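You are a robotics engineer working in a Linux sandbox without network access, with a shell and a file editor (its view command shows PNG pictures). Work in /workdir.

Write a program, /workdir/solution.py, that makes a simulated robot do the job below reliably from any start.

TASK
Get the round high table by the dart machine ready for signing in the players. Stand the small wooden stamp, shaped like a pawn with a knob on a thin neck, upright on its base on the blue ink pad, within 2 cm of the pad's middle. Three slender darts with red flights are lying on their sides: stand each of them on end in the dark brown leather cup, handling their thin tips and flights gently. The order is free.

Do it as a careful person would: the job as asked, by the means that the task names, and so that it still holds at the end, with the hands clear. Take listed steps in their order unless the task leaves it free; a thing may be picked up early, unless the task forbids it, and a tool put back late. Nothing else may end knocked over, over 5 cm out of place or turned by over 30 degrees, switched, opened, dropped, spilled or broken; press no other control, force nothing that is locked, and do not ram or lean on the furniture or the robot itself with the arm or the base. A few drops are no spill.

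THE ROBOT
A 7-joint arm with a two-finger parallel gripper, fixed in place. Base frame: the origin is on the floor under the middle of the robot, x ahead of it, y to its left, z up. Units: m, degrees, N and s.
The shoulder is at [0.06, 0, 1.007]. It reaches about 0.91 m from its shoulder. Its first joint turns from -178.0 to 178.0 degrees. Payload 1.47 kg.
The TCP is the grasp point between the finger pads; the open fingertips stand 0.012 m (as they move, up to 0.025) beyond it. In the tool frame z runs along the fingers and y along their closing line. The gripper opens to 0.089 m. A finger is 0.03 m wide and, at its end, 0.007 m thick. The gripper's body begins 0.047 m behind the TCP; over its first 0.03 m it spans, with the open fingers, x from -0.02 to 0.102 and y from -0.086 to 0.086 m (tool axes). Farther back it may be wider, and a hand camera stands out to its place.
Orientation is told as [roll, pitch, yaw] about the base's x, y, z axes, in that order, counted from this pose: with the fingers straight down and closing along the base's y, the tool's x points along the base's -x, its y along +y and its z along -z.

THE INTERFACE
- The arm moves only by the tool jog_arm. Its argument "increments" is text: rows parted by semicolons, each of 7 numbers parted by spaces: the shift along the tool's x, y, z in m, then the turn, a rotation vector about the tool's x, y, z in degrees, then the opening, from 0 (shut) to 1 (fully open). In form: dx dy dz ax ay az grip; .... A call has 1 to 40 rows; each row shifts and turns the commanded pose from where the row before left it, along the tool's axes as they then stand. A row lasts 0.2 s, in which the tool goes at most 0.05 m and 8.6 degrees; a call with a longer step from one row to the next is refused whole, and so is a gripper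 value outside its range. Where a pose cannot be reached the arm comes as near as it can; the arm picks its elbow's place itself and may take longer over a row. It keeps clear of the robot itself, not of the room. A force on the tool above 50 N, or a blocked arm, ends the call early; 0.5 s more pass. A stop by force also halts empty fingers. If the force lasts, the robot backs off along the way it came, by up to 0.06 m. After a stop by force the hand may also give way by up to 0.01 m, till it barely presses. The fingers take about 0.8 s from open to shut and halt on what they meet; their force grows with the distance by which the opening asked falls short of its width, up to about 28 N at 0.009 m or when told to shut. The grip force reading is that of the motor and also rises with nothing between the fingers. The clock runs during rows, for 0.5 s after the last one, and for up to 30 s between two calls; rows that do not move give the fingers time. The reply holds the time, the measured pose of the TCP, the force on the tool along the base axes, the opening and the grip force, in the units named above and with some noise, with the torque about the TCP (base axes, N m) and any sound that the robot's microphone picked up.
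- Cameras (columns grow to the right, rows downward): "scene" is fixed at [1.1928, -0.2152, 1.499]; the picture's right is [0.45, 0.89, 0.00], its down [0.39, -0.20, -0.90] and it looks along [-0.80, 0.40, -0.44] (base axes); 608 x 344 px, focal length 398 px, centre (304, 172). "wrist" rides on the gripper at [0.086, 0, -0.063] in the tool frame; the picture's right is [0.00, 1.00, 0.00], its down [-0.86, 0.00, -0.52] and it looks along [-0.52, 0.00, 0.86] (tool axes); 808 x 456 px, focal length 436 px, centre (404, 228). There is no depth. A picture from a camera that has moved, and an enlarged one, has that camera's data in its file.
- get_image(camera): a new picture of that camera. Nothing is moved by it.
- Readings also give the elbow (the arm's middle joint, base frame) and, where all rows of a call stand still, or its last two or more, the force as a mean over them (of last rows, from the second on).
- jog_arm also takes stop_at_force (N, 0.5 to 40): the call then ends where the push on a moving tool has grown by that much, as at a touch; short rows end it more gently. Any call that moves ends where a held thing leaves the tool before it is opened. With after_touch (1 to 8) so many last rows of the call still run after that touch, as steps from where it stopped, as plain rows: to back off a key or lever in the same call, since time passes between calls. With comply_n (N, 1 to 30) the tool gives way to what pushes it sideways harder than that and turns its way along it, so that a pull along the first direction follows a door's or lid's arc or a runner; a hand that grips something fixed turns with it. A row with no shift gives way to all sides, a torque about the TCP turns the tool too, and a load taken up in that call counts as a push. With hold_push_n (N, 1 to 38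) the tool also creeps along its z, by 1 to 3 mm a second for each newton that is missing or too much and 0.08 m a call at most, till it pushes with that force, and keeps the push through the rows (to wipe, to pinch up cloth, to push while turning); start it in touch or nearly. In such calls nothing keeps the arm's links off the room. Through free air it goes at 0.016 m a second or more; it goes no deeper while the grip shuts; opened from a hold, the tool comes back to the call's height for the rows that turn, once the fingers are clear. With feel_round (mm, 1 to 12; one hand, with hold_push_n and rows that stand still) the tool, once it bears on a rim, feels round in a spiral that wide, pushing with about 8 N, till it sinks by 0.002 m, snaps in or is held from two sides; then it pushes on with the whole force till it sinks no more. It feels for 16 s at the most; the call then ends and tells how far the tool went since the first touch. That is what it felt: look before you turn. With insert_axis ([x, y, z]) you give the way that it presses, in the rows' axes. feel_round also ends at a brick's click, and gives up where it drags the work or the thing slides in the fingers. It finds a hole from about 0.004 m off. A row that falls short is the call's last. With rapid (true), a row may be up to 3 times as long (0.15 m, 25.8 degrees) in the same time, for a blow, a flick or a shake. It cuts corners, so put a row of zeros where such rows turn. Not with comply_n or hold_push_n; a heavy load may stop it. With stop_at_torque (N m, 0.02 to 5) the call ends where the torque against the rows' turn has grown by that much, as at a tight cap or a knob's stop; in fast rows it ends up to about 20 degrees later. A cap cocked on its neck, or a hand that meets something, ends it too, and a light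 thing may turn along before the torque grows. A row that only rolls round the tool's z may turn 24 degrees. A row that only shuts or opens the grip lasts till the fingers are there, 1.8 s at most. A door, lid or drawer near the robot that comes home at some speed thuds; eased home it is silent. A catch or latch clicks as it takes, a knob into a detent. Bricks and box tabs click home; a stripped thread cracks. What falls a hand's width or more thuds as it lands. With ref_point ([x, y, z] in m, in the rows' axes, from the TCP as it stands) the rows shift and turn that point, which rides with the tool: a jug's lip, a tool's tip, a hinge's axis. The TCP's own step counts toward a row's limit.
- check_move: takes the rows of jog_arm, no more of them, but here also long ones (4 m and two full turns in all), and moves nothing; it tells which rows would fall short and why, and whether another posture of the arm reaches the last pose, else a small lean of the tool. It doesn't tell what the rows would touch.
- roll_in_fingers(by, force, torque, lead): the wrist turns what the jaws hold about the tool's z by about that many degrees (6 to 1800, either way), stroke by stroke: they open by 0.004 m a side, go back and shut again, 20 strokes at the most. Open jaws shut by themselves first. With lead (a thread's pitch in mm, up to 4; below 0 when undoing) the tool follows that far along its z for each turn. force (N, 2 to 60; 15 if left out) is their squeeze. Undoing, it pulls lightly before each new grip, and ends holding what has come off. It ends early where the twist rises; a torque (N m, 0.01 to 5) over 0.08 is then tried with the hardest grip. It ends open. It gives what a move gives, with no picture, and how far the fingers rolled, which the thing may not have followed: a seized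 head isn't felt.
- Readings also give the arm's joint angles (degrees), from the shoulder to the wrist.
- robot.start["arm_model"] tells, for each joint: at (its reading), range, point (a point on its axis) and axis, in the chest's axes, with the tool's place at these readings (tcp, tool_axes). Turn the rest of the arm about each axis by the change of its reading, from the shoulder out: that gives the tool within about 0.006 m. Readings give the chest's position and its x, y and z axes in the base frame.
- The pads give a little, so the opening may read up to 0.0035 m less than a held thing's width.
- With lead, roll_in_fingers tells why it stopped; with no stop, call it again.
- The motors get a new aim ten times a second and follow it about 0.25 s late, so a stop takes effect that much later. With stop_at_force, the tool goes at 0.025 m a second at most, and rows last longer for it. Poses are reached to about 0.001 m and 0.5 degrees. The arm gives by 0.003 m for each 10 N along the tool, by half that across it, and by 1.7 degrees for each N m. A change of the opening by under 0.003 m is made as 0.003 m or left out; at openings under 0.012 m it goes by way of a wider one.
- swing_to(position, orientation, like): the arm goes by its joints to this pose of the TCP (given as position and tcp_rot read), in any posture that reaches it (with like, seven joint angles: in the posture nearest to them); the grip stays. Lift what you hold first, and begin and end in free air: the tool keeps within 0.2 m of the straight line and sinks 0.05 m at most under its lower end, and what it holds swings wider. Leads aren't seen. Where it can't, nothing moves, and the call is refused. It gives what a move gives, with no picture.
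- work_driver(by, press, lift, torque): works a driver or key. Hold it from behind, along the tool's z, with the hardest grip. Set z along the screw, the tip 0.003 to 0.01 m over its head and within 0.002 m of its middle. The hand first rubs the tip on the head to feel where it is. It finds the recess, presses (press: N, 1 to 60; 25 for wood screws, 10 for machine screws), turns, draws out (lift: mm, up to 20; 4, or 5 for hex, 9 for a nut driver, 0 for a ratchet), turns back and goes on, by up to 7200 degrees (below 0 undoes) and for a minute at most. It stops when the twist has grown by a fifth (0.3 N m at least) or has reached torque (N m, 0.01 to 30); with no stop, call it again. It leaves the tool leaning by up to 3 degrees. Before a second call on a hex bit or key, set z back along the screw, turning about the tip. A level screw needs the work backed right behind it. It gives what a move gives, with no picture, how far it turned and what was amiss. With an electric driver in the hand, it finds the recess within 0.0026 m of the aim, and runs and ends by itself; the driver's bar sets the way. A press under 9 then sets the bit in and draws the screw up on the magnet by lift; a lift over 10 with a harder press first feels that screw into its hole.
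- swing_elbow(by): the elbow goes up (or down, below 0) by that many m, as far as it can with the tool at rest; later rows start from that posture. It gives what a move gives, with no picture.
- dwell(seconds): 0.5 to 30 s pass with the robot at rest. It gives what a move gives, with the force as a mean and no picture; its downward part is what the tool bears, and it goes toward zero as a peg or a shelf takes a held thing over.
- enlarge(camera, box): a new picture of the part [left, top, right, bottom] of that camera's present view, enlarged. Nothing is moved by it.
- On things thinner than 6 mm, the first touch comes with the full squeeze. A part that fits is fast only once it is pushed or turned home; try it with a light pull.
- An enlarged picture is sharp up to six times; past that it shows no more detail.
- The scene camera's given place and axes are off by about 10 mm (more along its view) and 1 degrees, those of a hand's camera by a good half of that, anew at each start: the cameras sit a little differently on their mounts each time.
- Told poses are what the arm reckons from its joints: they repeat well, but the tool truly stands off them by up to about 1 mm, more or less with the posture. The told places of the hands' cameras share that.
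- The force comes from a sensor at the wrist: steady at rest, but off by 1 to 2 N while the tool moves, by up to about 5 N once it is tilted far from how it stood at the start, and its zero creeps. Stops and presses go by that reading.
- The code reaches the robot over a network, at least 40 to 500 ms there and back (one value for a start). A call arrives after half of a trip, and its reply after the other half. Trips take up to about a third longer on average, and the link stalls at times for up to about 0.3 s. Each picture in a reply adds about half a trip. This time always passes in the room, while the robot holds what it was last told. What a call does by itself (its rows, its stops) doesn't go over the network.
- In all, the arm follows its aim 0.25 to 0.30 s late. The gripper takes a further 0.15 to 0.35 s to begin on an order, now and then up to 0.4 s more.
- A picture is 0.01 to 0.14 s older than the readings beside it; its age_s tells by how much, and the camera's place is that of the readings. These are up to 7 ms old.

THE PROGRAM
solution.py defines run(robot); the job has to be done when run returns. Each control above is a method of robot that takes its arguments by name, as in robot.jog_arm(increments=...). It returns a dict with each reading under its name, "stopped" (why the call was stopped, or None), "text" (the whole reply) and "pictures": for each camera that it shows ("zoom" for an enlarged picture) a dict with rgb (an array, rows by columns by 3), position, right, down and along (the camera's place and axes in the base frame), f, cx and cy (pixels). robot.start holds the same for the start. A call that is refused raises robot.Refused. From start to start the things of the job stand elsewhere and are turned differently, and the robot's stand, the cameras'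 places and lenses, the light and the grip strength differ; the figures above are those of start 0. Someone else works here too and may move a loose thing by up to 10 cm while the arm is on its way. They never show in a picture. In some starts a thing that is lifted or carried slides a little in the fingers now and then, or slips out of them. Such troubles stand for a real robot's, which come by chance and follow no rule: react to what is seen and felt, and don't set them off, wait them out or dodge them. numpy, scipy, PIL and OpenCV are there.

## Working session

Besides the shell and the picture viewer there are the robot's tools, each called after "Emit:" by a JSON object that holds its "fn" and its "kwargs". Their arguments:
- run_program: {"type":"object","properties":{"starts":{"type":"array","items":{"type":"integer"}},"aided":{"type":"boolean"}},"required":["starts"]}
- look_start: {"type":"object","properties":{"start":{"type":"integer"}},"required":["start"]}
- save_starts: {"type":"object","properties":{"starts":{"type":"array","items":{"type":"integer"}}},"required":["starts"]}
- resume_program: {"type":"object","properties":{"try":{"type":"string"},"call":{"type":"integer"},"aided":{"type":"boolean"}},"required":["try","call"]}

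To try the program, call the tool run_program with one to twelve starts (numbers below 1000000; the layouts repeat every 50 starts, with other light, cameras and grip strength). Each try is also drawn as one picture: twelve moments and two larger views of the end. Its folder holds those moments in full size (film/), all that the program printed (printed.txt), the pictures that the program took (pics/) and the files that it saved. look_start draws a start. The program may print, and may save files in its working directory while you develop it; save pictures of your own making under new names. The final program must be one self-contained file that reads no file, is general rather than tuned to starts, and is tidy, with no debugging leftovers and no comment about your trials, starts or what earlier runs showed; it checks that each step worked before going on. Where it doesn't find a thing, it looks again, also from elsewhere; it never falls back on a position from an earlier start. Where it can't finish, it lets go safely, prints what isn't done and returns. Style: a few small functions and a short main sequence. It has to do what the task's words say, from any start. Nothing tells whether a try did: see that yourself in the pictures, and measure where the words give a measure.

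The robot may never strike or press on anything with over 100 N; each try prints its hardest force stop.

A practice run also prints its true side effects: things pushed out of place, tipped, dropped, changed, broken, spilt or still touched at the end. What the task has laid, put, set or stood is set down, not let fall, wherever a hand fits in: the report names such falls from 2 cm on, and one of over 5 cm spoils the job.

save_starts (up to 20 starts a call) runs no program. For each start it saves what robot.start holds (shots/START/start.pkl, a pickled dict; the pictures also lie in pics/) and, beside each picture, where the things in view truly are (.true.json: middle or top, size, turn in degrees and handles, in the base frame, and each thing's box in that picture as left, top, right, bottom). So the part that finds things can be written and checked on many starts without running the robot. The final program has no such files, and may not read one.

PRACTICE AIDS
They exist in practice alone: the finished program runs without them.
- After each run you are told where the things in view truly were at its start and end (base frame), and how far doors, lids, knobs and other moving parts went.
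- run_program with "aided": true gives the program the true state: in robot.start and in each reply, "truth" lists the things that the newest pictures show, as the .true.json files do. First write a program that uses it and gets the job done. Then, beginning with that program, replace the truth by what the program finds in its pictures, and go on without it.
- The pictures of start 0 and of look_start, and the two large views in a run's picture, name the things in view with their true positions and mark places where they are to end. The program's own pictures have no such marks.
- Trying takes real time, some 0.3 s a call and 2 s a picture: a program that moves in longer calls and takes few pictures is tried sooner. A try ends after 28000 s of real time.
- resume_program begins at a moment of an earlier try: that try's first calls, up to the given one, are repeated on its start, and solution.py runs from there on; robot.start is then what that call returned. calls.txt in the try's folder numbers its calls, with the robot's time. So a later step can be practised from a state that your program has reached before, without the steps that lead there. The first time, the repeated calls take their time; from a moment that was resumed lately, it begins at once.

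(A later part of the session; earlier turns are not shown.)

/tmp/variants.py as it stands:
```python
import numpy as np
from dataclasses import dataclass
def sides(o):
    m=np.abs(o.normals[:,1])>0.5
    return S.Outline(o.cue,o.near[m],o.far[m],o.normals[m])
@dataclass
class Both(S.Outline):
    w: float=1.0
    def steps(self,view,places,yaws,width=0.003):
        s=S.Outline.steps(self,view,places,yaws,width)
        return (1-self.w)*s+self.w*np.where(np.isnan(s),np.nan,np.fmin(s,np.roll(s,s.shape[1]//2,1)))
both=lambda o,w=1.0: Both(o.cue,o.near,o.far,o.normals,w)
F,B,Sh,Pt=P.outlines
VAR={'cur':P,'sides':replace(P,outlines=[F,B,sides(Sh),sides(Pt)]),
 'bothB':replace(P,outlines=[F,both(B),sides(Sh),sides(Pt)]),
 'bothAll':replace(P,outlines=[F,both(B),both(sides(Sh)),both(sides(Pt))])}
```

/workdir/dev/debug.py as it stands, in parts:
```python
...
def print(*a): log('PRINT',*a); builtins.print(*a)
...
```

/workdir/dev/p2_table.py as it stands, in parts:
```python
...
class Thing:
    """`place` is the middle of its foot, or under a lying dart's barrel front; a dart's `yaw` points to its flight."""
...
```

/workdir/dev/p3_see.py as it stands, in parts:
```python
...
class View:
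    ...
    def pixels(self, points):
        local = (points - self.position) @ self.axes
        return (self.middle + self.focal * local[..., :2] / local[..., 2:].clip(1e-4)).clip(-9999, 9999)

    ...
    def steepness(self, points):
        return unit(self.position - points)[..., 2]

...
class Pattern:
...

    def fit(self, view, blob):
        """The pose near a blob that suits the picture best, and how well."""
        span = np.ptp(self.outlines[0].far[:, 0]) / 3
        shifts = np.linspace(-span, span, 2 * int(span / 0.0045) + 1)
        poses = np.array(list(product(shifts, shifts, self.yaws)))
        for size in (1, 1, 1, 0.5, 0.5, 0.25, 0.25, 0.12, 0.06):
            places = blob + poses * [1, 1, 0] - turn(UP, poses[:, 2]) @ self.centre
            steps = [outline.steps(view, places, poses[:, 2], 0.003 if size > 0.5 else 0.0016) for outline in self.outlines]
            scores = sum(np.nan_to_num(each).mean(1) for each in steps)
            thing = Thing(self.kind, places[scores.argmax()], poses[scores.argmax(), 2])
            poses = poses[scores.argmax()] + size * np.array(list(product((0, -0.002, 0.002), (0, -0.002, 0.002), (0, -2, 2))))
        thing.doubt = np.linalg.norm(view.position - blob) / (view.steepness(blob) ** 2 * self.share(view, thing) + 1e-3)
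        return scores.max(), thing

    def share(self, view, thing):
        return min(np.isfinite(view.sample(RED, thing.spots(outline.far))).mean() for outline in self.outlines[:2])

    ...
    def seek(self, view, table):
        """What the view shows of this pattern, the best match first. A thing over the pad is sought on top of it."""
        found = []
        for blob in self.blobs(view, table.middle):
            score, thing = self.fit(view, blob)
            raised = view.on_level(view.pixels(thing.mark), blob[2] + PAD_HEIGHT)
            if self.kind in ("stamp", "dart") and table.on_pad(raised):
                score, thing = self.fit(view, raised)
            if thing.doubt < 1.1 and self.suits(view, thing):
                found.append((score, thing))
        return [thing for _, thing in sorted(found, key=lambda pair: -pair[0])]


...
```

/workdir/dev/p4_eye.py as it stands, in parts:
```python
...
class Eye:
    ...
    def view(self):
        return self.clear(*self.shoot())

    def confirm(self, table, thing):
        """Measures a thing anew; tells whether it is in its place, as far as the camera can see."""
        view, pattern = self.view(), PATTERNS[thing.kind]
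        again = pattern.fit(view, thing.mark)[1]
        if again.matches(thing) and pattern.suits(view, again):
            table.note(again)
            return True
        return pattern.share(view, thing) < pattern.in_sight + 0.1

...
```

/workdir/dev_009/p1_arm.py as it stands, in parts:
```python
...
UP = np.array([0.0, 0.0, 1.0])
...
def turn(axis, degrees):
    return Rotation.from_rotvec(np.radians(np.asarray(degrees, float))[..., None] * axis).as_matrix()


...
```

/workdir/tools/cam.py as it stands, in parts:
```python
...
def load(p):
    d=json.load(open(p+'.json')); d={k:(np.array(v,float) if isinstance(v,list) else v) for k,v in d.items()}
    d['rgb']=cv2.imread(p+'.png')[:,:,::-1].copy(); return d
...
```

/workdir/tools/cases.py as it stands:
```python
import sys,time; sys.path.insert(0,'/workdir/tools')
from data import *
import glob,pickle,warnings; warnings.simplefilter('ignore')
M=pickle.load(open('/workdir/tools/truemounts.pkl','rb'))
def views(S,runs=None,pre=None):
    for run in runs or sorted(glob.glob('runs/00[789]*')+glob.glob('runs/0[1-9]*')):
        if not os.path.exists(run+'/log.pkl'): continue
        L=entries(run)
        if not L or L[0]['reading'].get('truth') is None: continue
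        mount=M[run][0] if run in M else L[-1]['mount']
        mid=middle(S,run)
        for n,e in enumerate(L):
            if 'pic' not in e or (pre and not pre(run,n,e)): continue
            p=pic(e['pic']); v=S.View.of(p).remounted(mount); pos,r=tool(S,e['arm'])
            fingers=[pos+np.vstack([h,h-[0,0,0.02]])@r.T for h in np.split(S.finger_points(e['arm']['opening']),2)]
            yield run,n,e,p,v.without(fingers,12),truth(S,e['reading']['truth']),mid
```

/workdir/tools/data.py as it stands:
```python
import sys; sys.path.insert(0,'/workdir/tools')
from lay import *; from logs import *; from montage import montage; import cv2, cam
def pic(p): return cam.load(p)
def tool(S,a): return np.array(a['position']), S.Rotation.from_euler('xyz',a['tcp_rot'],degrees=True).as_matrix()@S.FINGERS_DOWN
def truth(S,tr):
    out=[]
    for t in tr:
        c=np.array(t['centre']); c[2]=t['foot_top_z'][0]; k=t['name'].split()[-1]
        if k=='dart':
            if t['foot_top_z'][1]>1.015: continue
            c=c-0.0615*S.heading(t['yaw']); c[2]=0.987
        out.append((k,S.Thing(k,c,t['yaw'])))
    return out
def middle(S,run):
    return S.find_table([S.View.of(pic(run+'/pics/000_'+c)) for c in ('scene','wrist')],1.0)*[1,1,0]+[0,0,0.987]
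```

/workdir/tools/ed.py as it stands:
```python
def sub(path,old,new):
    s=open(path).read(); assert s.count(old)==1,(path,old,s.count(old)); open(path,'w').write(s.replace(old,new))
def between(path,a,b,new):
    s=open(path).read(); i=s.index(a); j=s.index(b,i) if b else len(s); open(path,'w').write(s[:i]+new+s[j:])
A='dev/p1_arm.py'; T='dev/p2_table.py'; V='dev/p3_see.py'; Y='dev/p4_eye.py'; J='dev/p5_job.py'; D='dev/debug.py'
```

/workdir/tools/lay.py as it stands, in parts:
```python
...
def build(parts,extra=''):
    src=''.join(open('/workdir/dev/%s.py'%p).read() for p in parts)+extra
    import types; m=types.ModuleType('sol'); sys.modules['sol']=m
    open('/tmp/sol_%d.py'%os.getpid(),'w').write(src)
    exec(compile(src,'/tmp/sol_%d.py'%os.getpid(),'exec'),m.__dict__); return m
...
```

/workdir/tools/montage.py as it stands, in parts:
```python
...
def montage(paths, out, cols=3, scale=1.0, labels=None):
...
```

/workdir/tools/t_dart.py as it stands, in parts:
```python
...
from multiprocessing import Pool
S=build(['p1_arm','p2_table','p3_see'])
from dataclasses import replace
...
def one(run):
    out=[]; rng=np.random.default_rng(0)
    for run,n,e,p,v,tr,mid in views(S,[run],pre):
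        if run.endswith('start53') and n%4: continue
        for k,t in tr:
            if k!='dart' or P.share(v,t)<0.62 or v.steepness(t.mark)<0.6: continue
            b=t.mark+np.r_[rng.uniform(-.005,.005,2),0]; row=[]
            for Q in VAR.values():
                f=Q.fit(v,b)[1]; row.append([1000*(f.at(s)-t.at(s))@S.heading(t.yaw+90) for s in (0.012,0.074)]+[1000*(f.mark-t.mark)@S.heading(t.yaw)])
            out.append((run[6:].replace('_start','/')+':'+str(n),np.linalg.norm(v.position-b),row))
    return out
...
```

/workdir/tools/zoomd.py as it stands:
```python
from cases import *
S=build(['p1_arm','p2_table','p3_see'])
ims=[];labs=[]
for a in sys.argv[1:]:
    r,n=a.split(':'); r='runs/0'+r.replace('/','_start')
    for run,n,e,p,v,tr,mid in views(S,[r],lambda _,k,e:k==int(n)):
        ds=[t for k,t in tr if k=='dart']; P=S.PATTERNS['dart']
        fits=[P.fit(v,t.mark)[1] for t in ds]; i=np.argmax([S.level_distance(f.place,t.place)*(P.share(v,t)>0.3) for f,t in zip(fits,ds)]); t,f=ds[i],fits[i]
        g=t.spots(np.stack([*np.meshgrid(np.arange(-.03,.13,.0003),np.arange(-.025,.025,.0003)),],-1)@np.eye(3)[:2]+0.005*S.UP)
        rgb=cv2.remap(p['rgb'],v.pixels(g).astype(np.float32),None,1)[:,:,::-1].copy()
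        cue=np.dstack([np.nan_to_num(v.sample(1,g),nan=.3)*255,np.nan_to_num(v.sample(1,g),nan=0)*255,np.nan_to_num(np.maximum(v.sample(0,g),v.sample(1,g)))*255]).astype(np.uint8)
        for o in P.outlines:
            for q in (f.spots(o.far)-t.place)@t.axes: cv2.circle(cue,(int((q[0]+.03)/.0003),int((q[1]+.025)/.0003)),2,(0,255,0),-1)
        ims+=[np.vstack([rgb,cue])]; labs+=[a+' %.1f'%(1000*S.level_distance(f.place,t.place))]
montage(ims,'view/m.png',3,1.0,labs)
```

```bash
cd /workdir && python3 - <<'E'
import pickle,numpy as np
R=pickle.load(open('/tmp/dart.pkl','rb'))
for r in sorted(R,key=lambda r:-abs(r[2][0][2]))[:25]: print(r[0],round(r[1],2),np.round(r[2][0],1))
E
```

```text
10/81:22 0.38 [-1.1  0.8 16.8]
10/65:17 0.18 [ 1.3  0.8 16.2]
10/57:41 0.29 [ 0.5 -0.1 14.8]
10/55:18 0.17 [  3.6   4.4 -13.1]
10/82:20 0.46 [-1.5 -0.5 11.2]
09/14:20 0.48 [ 0.3  0.5 11.1]
09/14:32 0.48 [ 0.1  0.9 -9.5]
09/2:29 0.18 [ 1.9  0.8 -9.3]
07/32:10 0.24 [-1.6 -0.5  8.5]
10/62:22 0.29 [-1.2 -0.3  8.4]
09/14:35 0.16 [ 1.   0.7 -8. ]
08/14:2 0.31 [1.1 0.  7.4]
08/11:5 0.45 [-2.6 -1.8 -7.1]
10/82:43 0.49 [-1.8 -2.3  7. ]
07/32:24 0.17 [ 0.1  0.1 -7. ]
10/65:16 0.31 [2.2 1.1 6.9]
10/81:43 0.3 [-1.3 -1.  -6.8]
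10/50:52 0.44 [-1.8  0.9  6.7]
09/2:40 0.42 [-2.  -1.5  6.4]
10/82:53 0.3 [-0.5 -0.7 -6.3]
07/10:19 0.3 [-31.3  -2.6  -6.3]
10/50:95 0.4 [-1.  -1.  -6.2]
10/81:5 0.47 [-2.8 -0.7  6.1]
10/81:64 0.17 [-0.9 -1.1 -6. ]
10/57:4 0.29 [ 0.7  0.7 -6. ]
```

```bash
cd /workdir && python3 tools/zoomd.py 10/81:22 10/65:17 10/57:41 10/55:18 10/82:20 09/14:20 09/2:29 07/32:10 10/62:22
```

```text
(no output)
```

View /workdir/view/m.png

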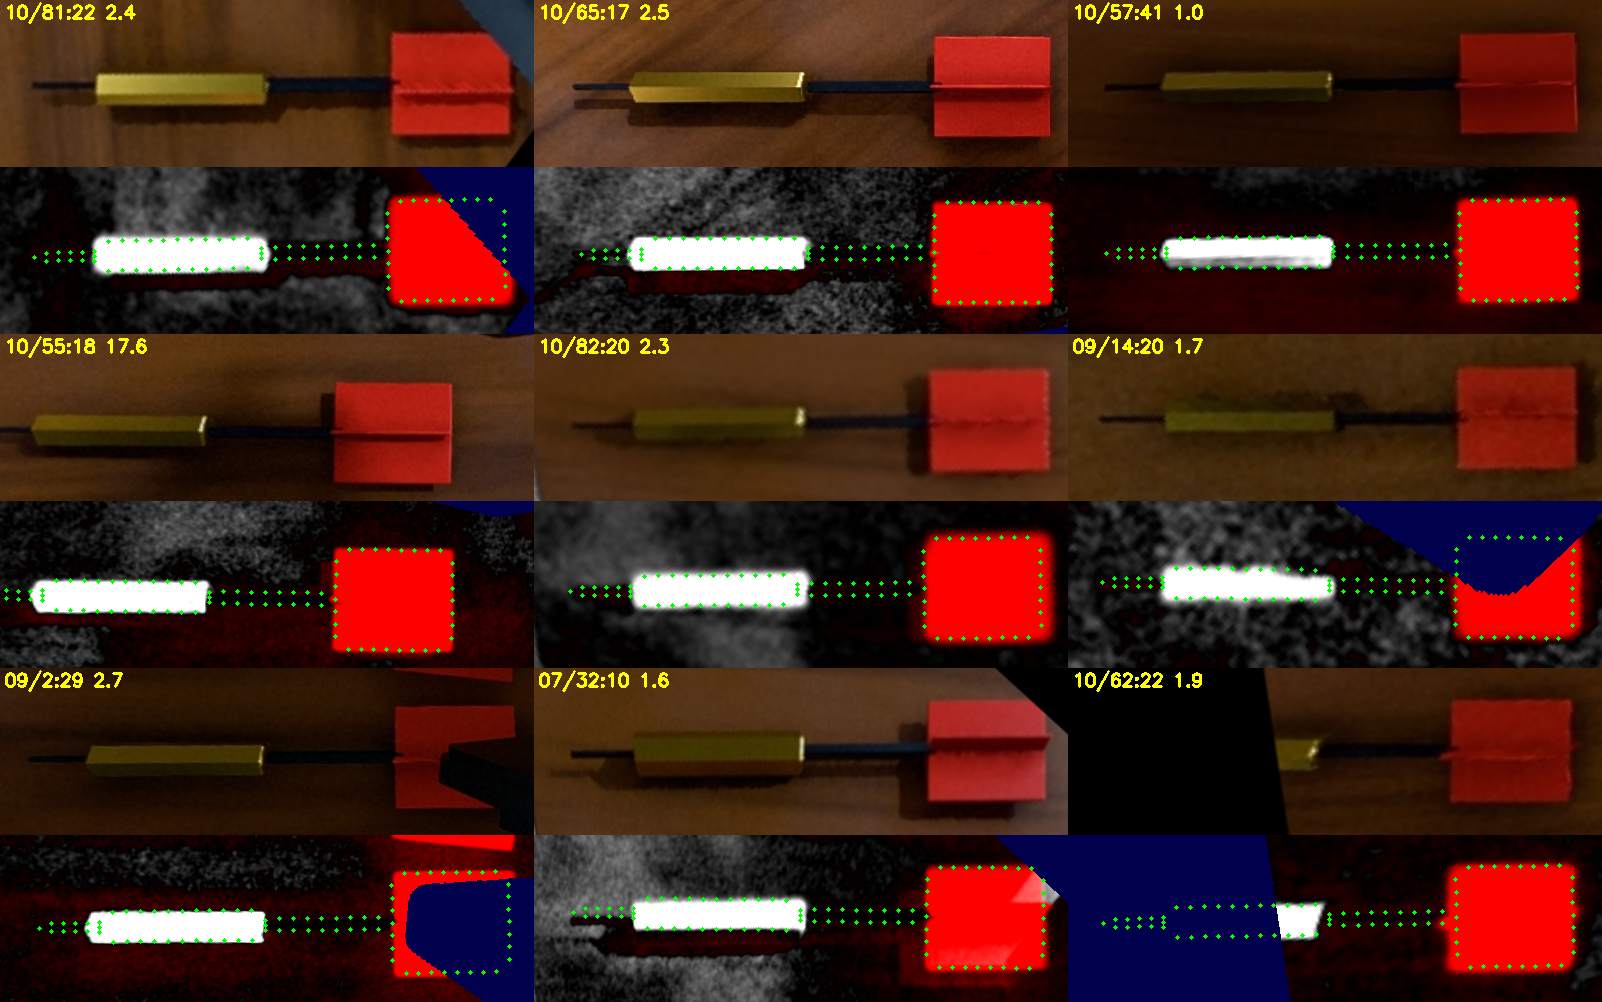

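```bash
cd /workdir && python3 - <<'E'
import sys; sys.path.insert(0,'tools')
from ed import *
between(V,'    def fit(self, view, blob):','    def share(self','''    def fit(self, view, blob, yaws):
        """The pose near a blob that suits the picture best, and how well."""
        span = np.ptp(self.outlines[0].far[:, 0]) / 3
        shifts = np.linspace(-span, span, 2 * int(span / 0.0045) + 1)
        poses = np.array(list(product(shifts, shifts, yaws)))  # along the thing, across it, yaw
        nudges = np.array(list(product((0, -0.002, 0.002, -0.005, 0.005), (0, -0.002, 0.002), (0, -2, 2))))
        for size in (1, 1, 1, 0.5, 0.5, 0.25, 0.25, 0.12, 0.06):
            places = blob + np.einsum("nij,nj->ni", turn(UP, poses[:, 2]), poses * [1, 1, 0] - self.centre)
            steps = [outline.steps(view, places, poses[:, 2], 0.003 if size > 0.5 else 0.0016) for outline in self.outlines]
            scores = sum(np.nan_to_num(each).mean(1) for each in steps)
            thing = Thing(self.kind, places[scores.argmax()], poses[scores.argmax(), 2])
            poses = poses[scores.argmax()] + size * nudges
        thing.doubt = np.linalg.norm(view.position - blob) / (view.steepness(blob) * self.share(view, thing) + 1e-3) ** 2
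        return scores.max(), thing

''')
sub(V,'score, thing = self.fit(view, blob)','score, thing = self.fit(view, blob, self.yaws)')
sub(V,'score, thing = self.fit(view, raised)','score, thing = self.fit(view, raised, self.yaws)')
sub(Y,'pattern.fit(view, thing.mark)[1]','pattern.fit(view, thing.mark, thing.yaw + np.arange(-8, 9, 2))[1]')
E
sed -i 's/f=Q.fit(v,b)\[1\]/f=Q.fit(v,b,t.yaw+rng.uniform(-3,3)+np.arange(-8,9,2))[1]/' tools/t_dart.py; sed -i 's/P.fit(v,t.mark)/P.fit(v,t.mark,P.yaws)/' tools/zoomd.py
sed -i "/^ 'bothB'/d;/^ 'bothAll'/d;s/sides(Pt)\]),\$/sides(Pt)])}/" /tmp/variants.py; tail -2 /tmp/variants.py; time python3 tools/t_dart.py
```

```text
F,B,Sh,Pt=P.outlines
VAR={'cur':P,'sides':replace(P,outlines=[F,B,sides(Sh),sides(Pt)])}
cur      near 100 [0.8 1.6 2.1 2.6] [0.6 1.3 2.1 2.6] [0.6 1.6 2.3 3.3] [('10/55:18', 3), ('07/10:27', 3), ('10/51:33', 2), ('10/51:18', 2), ('10/51:49', 2)]
cur      far  860 [0.9 2.3 3.  4.5] [0.7 2.  2.7 3.5] [1.  2.5 3.4 3.7] [('10/50:21', 11), ('10/50:6', 11), ('10/50:58', 11), ('10/50:13', 11), ('10/50:1', 10)]
sides    near 100 [0.8 1.6 2.1 2.2] [0.5 1.4 2.1 2.8] [0.7 1.6 2.3 3.8] [('10/55:18', 4), ('10/51:18', 2), ('10/51:33', 2), ('10/51:49', 2), ('10/51:26', 2)]
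sides    far  860 [0.9 2.3 3.  4.3] [0.7 2.  2.7 3.4] [0.8 2.4 3.2 3.7] [('10/50:58', 11), ('10/50:21', 11), ('10/50:6', 11), ('10/50:1', 11), ('10/50:13', 11)]
real	0m39.115s
user	1m13.885s
sys	0m1.921s
```

```bash
cd /workdir && grep -n "STAMP\|PRINT\|confirm stamp\|PUT_BACK" runs/010_start53/log.txt | head -60; ls runs/010_start53 runs/010_start53/pics | head -30; cat tools/logs.py tools/montage.py
```

```text
41:TAKE STAMP [ 0.619 -0.075  0.987] 0.0
45:    confirm stamp True [ 0.619 -0.075  0.987] 0 d0.26 e1.1
48:    confirm stamp True [ 0.619 -0.075  0.987] 0 d0.19 e1.5
53:SET_STAMP_ON_PAD
87:TAKE STAMP [ 0.511 -0.073  1.   ] 0.0
91:    confirm stamp True [ 0.511 -0.073  1.   ] 82 d0.26 e2.0
94:    confirm stamp False [ 0.511 -0.073  1.   ] 82 d0.26 e2.0
95:PRINT Starting the step anew: the stamp is no longer where it was.
119:TAKE STAMP [ 0.511 -0.073  1.   ] 0.0
123:    confirm stamp True [ 0.511 -0.073  1.   ] 83 d0.26 e2.2
126:    confirm stamp False [ 0.511 -0.073  1.   ] 83 d0.26 e2.2
127:PRINT Starting the step anew: the stamp is no longer where it was.
151:TAKE STAMP [ 0.511 -0.072  1.   ] 0.0
155:    confirm stamp True [ 0.511 -0.072  1.   ] 83 d0.26 e2.6
158:    confirm stamp False [ 0.511 -0.072  1.   ] 83 d0.26 e2.6
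159:PRINT Starting the step anew: the stamp is no longer where it was.
182:TAKE STAMP [ 0.511 -0.073  1.   ] 0.0
186:    confirm stamp True [ 0.511 -0.073  1.   ] 83 d0.25 e2.5
189:    confirm stamp True [ 0.507 -0.077  1.   ] 82 d0.19 e4.4
194:SET_STAMP_ON_PAD
196:PRINT Starting the step anew: the held thing left the fingers.
268:PRINT Starting the step anew: the held thing left the fingers.
347:PRINT Starting the step anew: the held thing left the fingers.
422:PRINT Starting the step anew: the held thing left the fingers.
673:PRINT Starting the step anew: the held thing left the fingers.
827:PRINT Starting the step anew: the held thing left the fingers.
980:PRINT Starting the step anew: the fingers missed the dart.
1279:PRINT Not done: the stamp does not stand on the pad; 1 of the darts not seen to go into the cup
runs/010_start53:
calls.txt
film
film.png
log.pkl
log.txt
pics
printed.txt
solution.py

runs/010_start53/pics:
000_scene.json
000_scene.png
000_wrist.json
000_wrist.png
005_wrist.json
005_wrist.png
007_wrist.json
007_wrist.png
011_wrist.json
011_wrist.png
014_wrist.json
014_wrist.png
018_wrist.json
018_wrist.png
022_wrist.json
022_wrist.png
024_wrist.json
024_wrist.png
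027_wrist.json
import pickle,glob,json,numpy as np,os
def entries(run):
    L=pickle.load(open(run+'/log.pkl','rb'))
    pics=sorted(glob.glob(run+'/pics/*_wrist.png'))[1:]
    for e,p in zip(L,pics): e['pic']=p[:-4]
    return L
import sys, cv2, numpy as np
def montage(paths, out, cols=3, scale=1.0, labels=None):
    ims=[cv2.imread(p) if isinstance(p,str) else p for p in paths]
    ims=[cv2.resize(i,None,fx=scale,fy=scale,interpolation=cv2.INTER_AREA if scale<1 else cv2.INTER_CUBIC) for i in ims]
    h=max(i.shape[0] for i in ims); w=max(i.shape[1] for i in ims)
    rows=(len(ims)+cols-1)//cols
    M=np.zeros((rows*h,cols*w,3),np.uint8)
    for k,i in enumerate(ims):
        r,c=divmod(k,cols)
        M[r*h:r*h+i.shape[0],c*w:c*w+i.shape[1]]=i
        if labels: cv2.putText(M,str(labels[k]),(c*w+4,r*h+18),0,0.6,(0,255,255),2)
    cv2.imwrite(out,M)
```

```bash
cd /workdir && sed -n '41,66p;182,200p' runs/010_start53/log.txt | sed 's/ q\[[^]]*\]//' | cut -c1-170; cat > tools/crop.py <<'E'
from cases import *
S=build(['p1_arm','p2_table','p3_see'])
kind=sys.argv[1]; ims=[];labs=[]
for a in sys.argv[2:]:
    r,n=a.split(':'); r='runs/0'+r.replace('/','_start')
    for run,n,e,p,v,tr,mid in views(S,[r],lambda _,k,e:k==int(n)):
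        ts=[t for t in e['reading']['truth'] if kind in t['name']]
        if not ts: continue
        c=np.array(ts[0]['centre']); px=v.pixels(c); h=0.065*v.focal/np.linalg.norm(v.position-c)
        Mx=np.array([[150/h,0,150-px[0]*150/h],[0,150/h,150-px[1]*150/h]])
        ims.append(cv2.warpAffine((255*(p['rgb'][:,:,::-1]/255.)**0.7).astype(np.uint8),Mx,(300,300),flags=cv2.INTER_CUBIC)); labs.append(a+' t%s'%ts[0].get('tilt'))
montage(ims,'view/m.png',5,1.0,labs)
E
python3 tools/crop.py stamp 10/53:13 10/53:14 10/53:15 10/53:16 10/53:17 10/53:37 10/53:38 10/53:39 10/53:40 10/53:43 10/53:44 10/53:45 10/53:46 10/53:51 10/53:52 10/53:53
```

```text
TAKE STAMP [ 0.619 -0.075  0.987] 0.0
      25 swi t37.6 [0.5489, -0.0636, 1.1993] F[0.2, -0.2, 0.2] o0.0888  err [-0.7 -0.8  0.1]
      26 jog t39.2 [0.5499, -0.0623, 1.1994] F[-0.1, -0.1, -0.1] o0.0888  err [0.3 0.5 0.2]
   pic 9 call 27
    confirm stamp True [ 0.619 -0.075  0.987] 0 d0.26 e1.1
      28 jog t41.1 [0.5992, -0.0693, 1.0895] F[0.0, 0.0, -0.2] o0.0888  err [0.  0.1 0.3]
   pic 10 call 29
    confirm stamp True [ 0.619 -0.075  0.987] 0 d0.19 e1.5
      30 jog t42.8 [0.6185, -0.0749, 1.0613] F[-0.1, 0.0, -0.1] o0.06  err [-0.2 -0.2  0.1]
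      31 jog t44.9 [0.6185, -0.0747, 1.0495] F[-0.1, 0.0, 0.2] o0.06  err [-0.2  0.   0.3]
      32 jog t46.8 [0.6185, -0.0747, 1.0497] F[-0.2, 0.0, 0.3] o0.0285  err [-0.2  0.   0.5]
      33 jog t48.2 [0.609, -0.0732, 1.0751] F[0.1, -0.1, -0.5] o0.0285  err [0.2 0.2 0.9]
SET_STAMP_ON_PAD
      34 swi t50.1 [0.5596, -0.0451, 1.0808] F[-0.2, 0.0, -0.6] o0.0285  err [-0.   0.4 -0.2]
      35 swi t52.0 [0.5102, -0.0173, 1.0873] F[0.0, 0.0, -0.7] o0.0279  err [-0.1  0.5  0.1]
   pic 11 call 36
    confirm pad True [ 0.499 -0.057  0.987] 84 d0.19 e3.5
      37 jog t53.6 [0.4998, -0.0568, 1.0828] F[0.5, 1.7, 7.5] o0.0279  err [1.3 0.7 5.6]
      38 jog t54.7 [0.4995, -0.0573, 1.083] F[-0.2, 0.5, 0.6] o0.0279 stopped in row 3: the force on the tool changed by as much a err [-0.3 -0.5 33.2]
      39 jog t56.0 [0.4984, -0.0576, 1.0826] F[0.1, 0.0, -0.1] o0.0597  err [-1.1 -0.3 -0.4]
      40 jog t57.3 [0.503, -0.0451, 1.1304] F[0.0, 0.2, -0.3] o0.0597  err [-0.6 -0.  -0.9]
SURVEY
      41 swi t59.2 [0.4445, -0.0906, 1.2296] F[-0.2, 0.1, -0.2] o0.0597  err [ 0.2 -0.4 -0.2]
      42 swi t61.1 [0.3856, -0.1355, 1.3287] F[0.1, 0.0, -0.2] o0.0597  err [-0.2 -0.8 -0.2]
   pic 12 call 43
    seen pad[0.494 -0.064 85 d0.48]e1.9
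TAKE STAMP [ 0.511 -0.073  1.   ] 0.0
      98 swi t126.6 [0.4411, -0.0594, 1.2115] F[0.1, 0.2, -0.2] o0.0885  err [-0.2 -0.2 -0.7]
      99 jog t128.2 [0.4411, -0.0594, 1.2116] F[0.3, 0.2, -0.2] o0.0885  err [-0.2 -0.2 -0.6]
   pic 35 call 100
    confirm stamp True [ 0.511 -0.073  1.   ] 83 d0.25 e2.5
      101 jog t130.0 [0.4901, -0.0672, 1.1029] F[0.0, 0.1, 0.1] o0.0885  err [-0.5 -0.   0.7]
   pic 36 call 102
    confirm stamp True [ 0.507 -0.077  1.   ] 82 d0.19 e4.4
      103 jog t131.7 [0.5065, -0.077, 1.0739] F[0.0, 0.1, -0.1] o0.0597  err [-0.5 -0.3 -0.3]
      104 jog t133.7 [0.5074, -0.0768, 1.0618] F[-0.1, -0.1, -0.1] o0.0597  err [ 0.4 -0.1 -0.4]
      105 jog t135.1 [0.5073, -0.0768, 1.062] F[0.1, 0.4, 0.4] o0.0279  err [ 0.3 -0.1 -0.2]
      106 jog t136.5 [0.4975, -0.075, 1.0875] F[0.1, 0.2, -0.9] o0.0285  err [0.4 0.  0.3]
SET_STAMP_ON_PAD
      107 swi t138.0 [0.4566, -0.0549, 1.0872] F[0.2, 0.2, -0.2] o0.0 the held thing left the tool; the commanded pose is now the  err [ 0.3  0.2 -0. ]
PRINT Starting the step anew: the held thing left the fingers.
      108 jog t139.2 [0.4369, -0.0518, 1.1369] F[0.1, 0.1, -0.2] o0.0  err [ 0.1  0.4 -0.3]
SURVEY
      109 swi t140.6 [0.3852, -0.1346, 1.3291] F[-0.1, 0.1, -0.4] o0.0  err [-0.6  0.1  0.2]
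   pic 37 call 110
```

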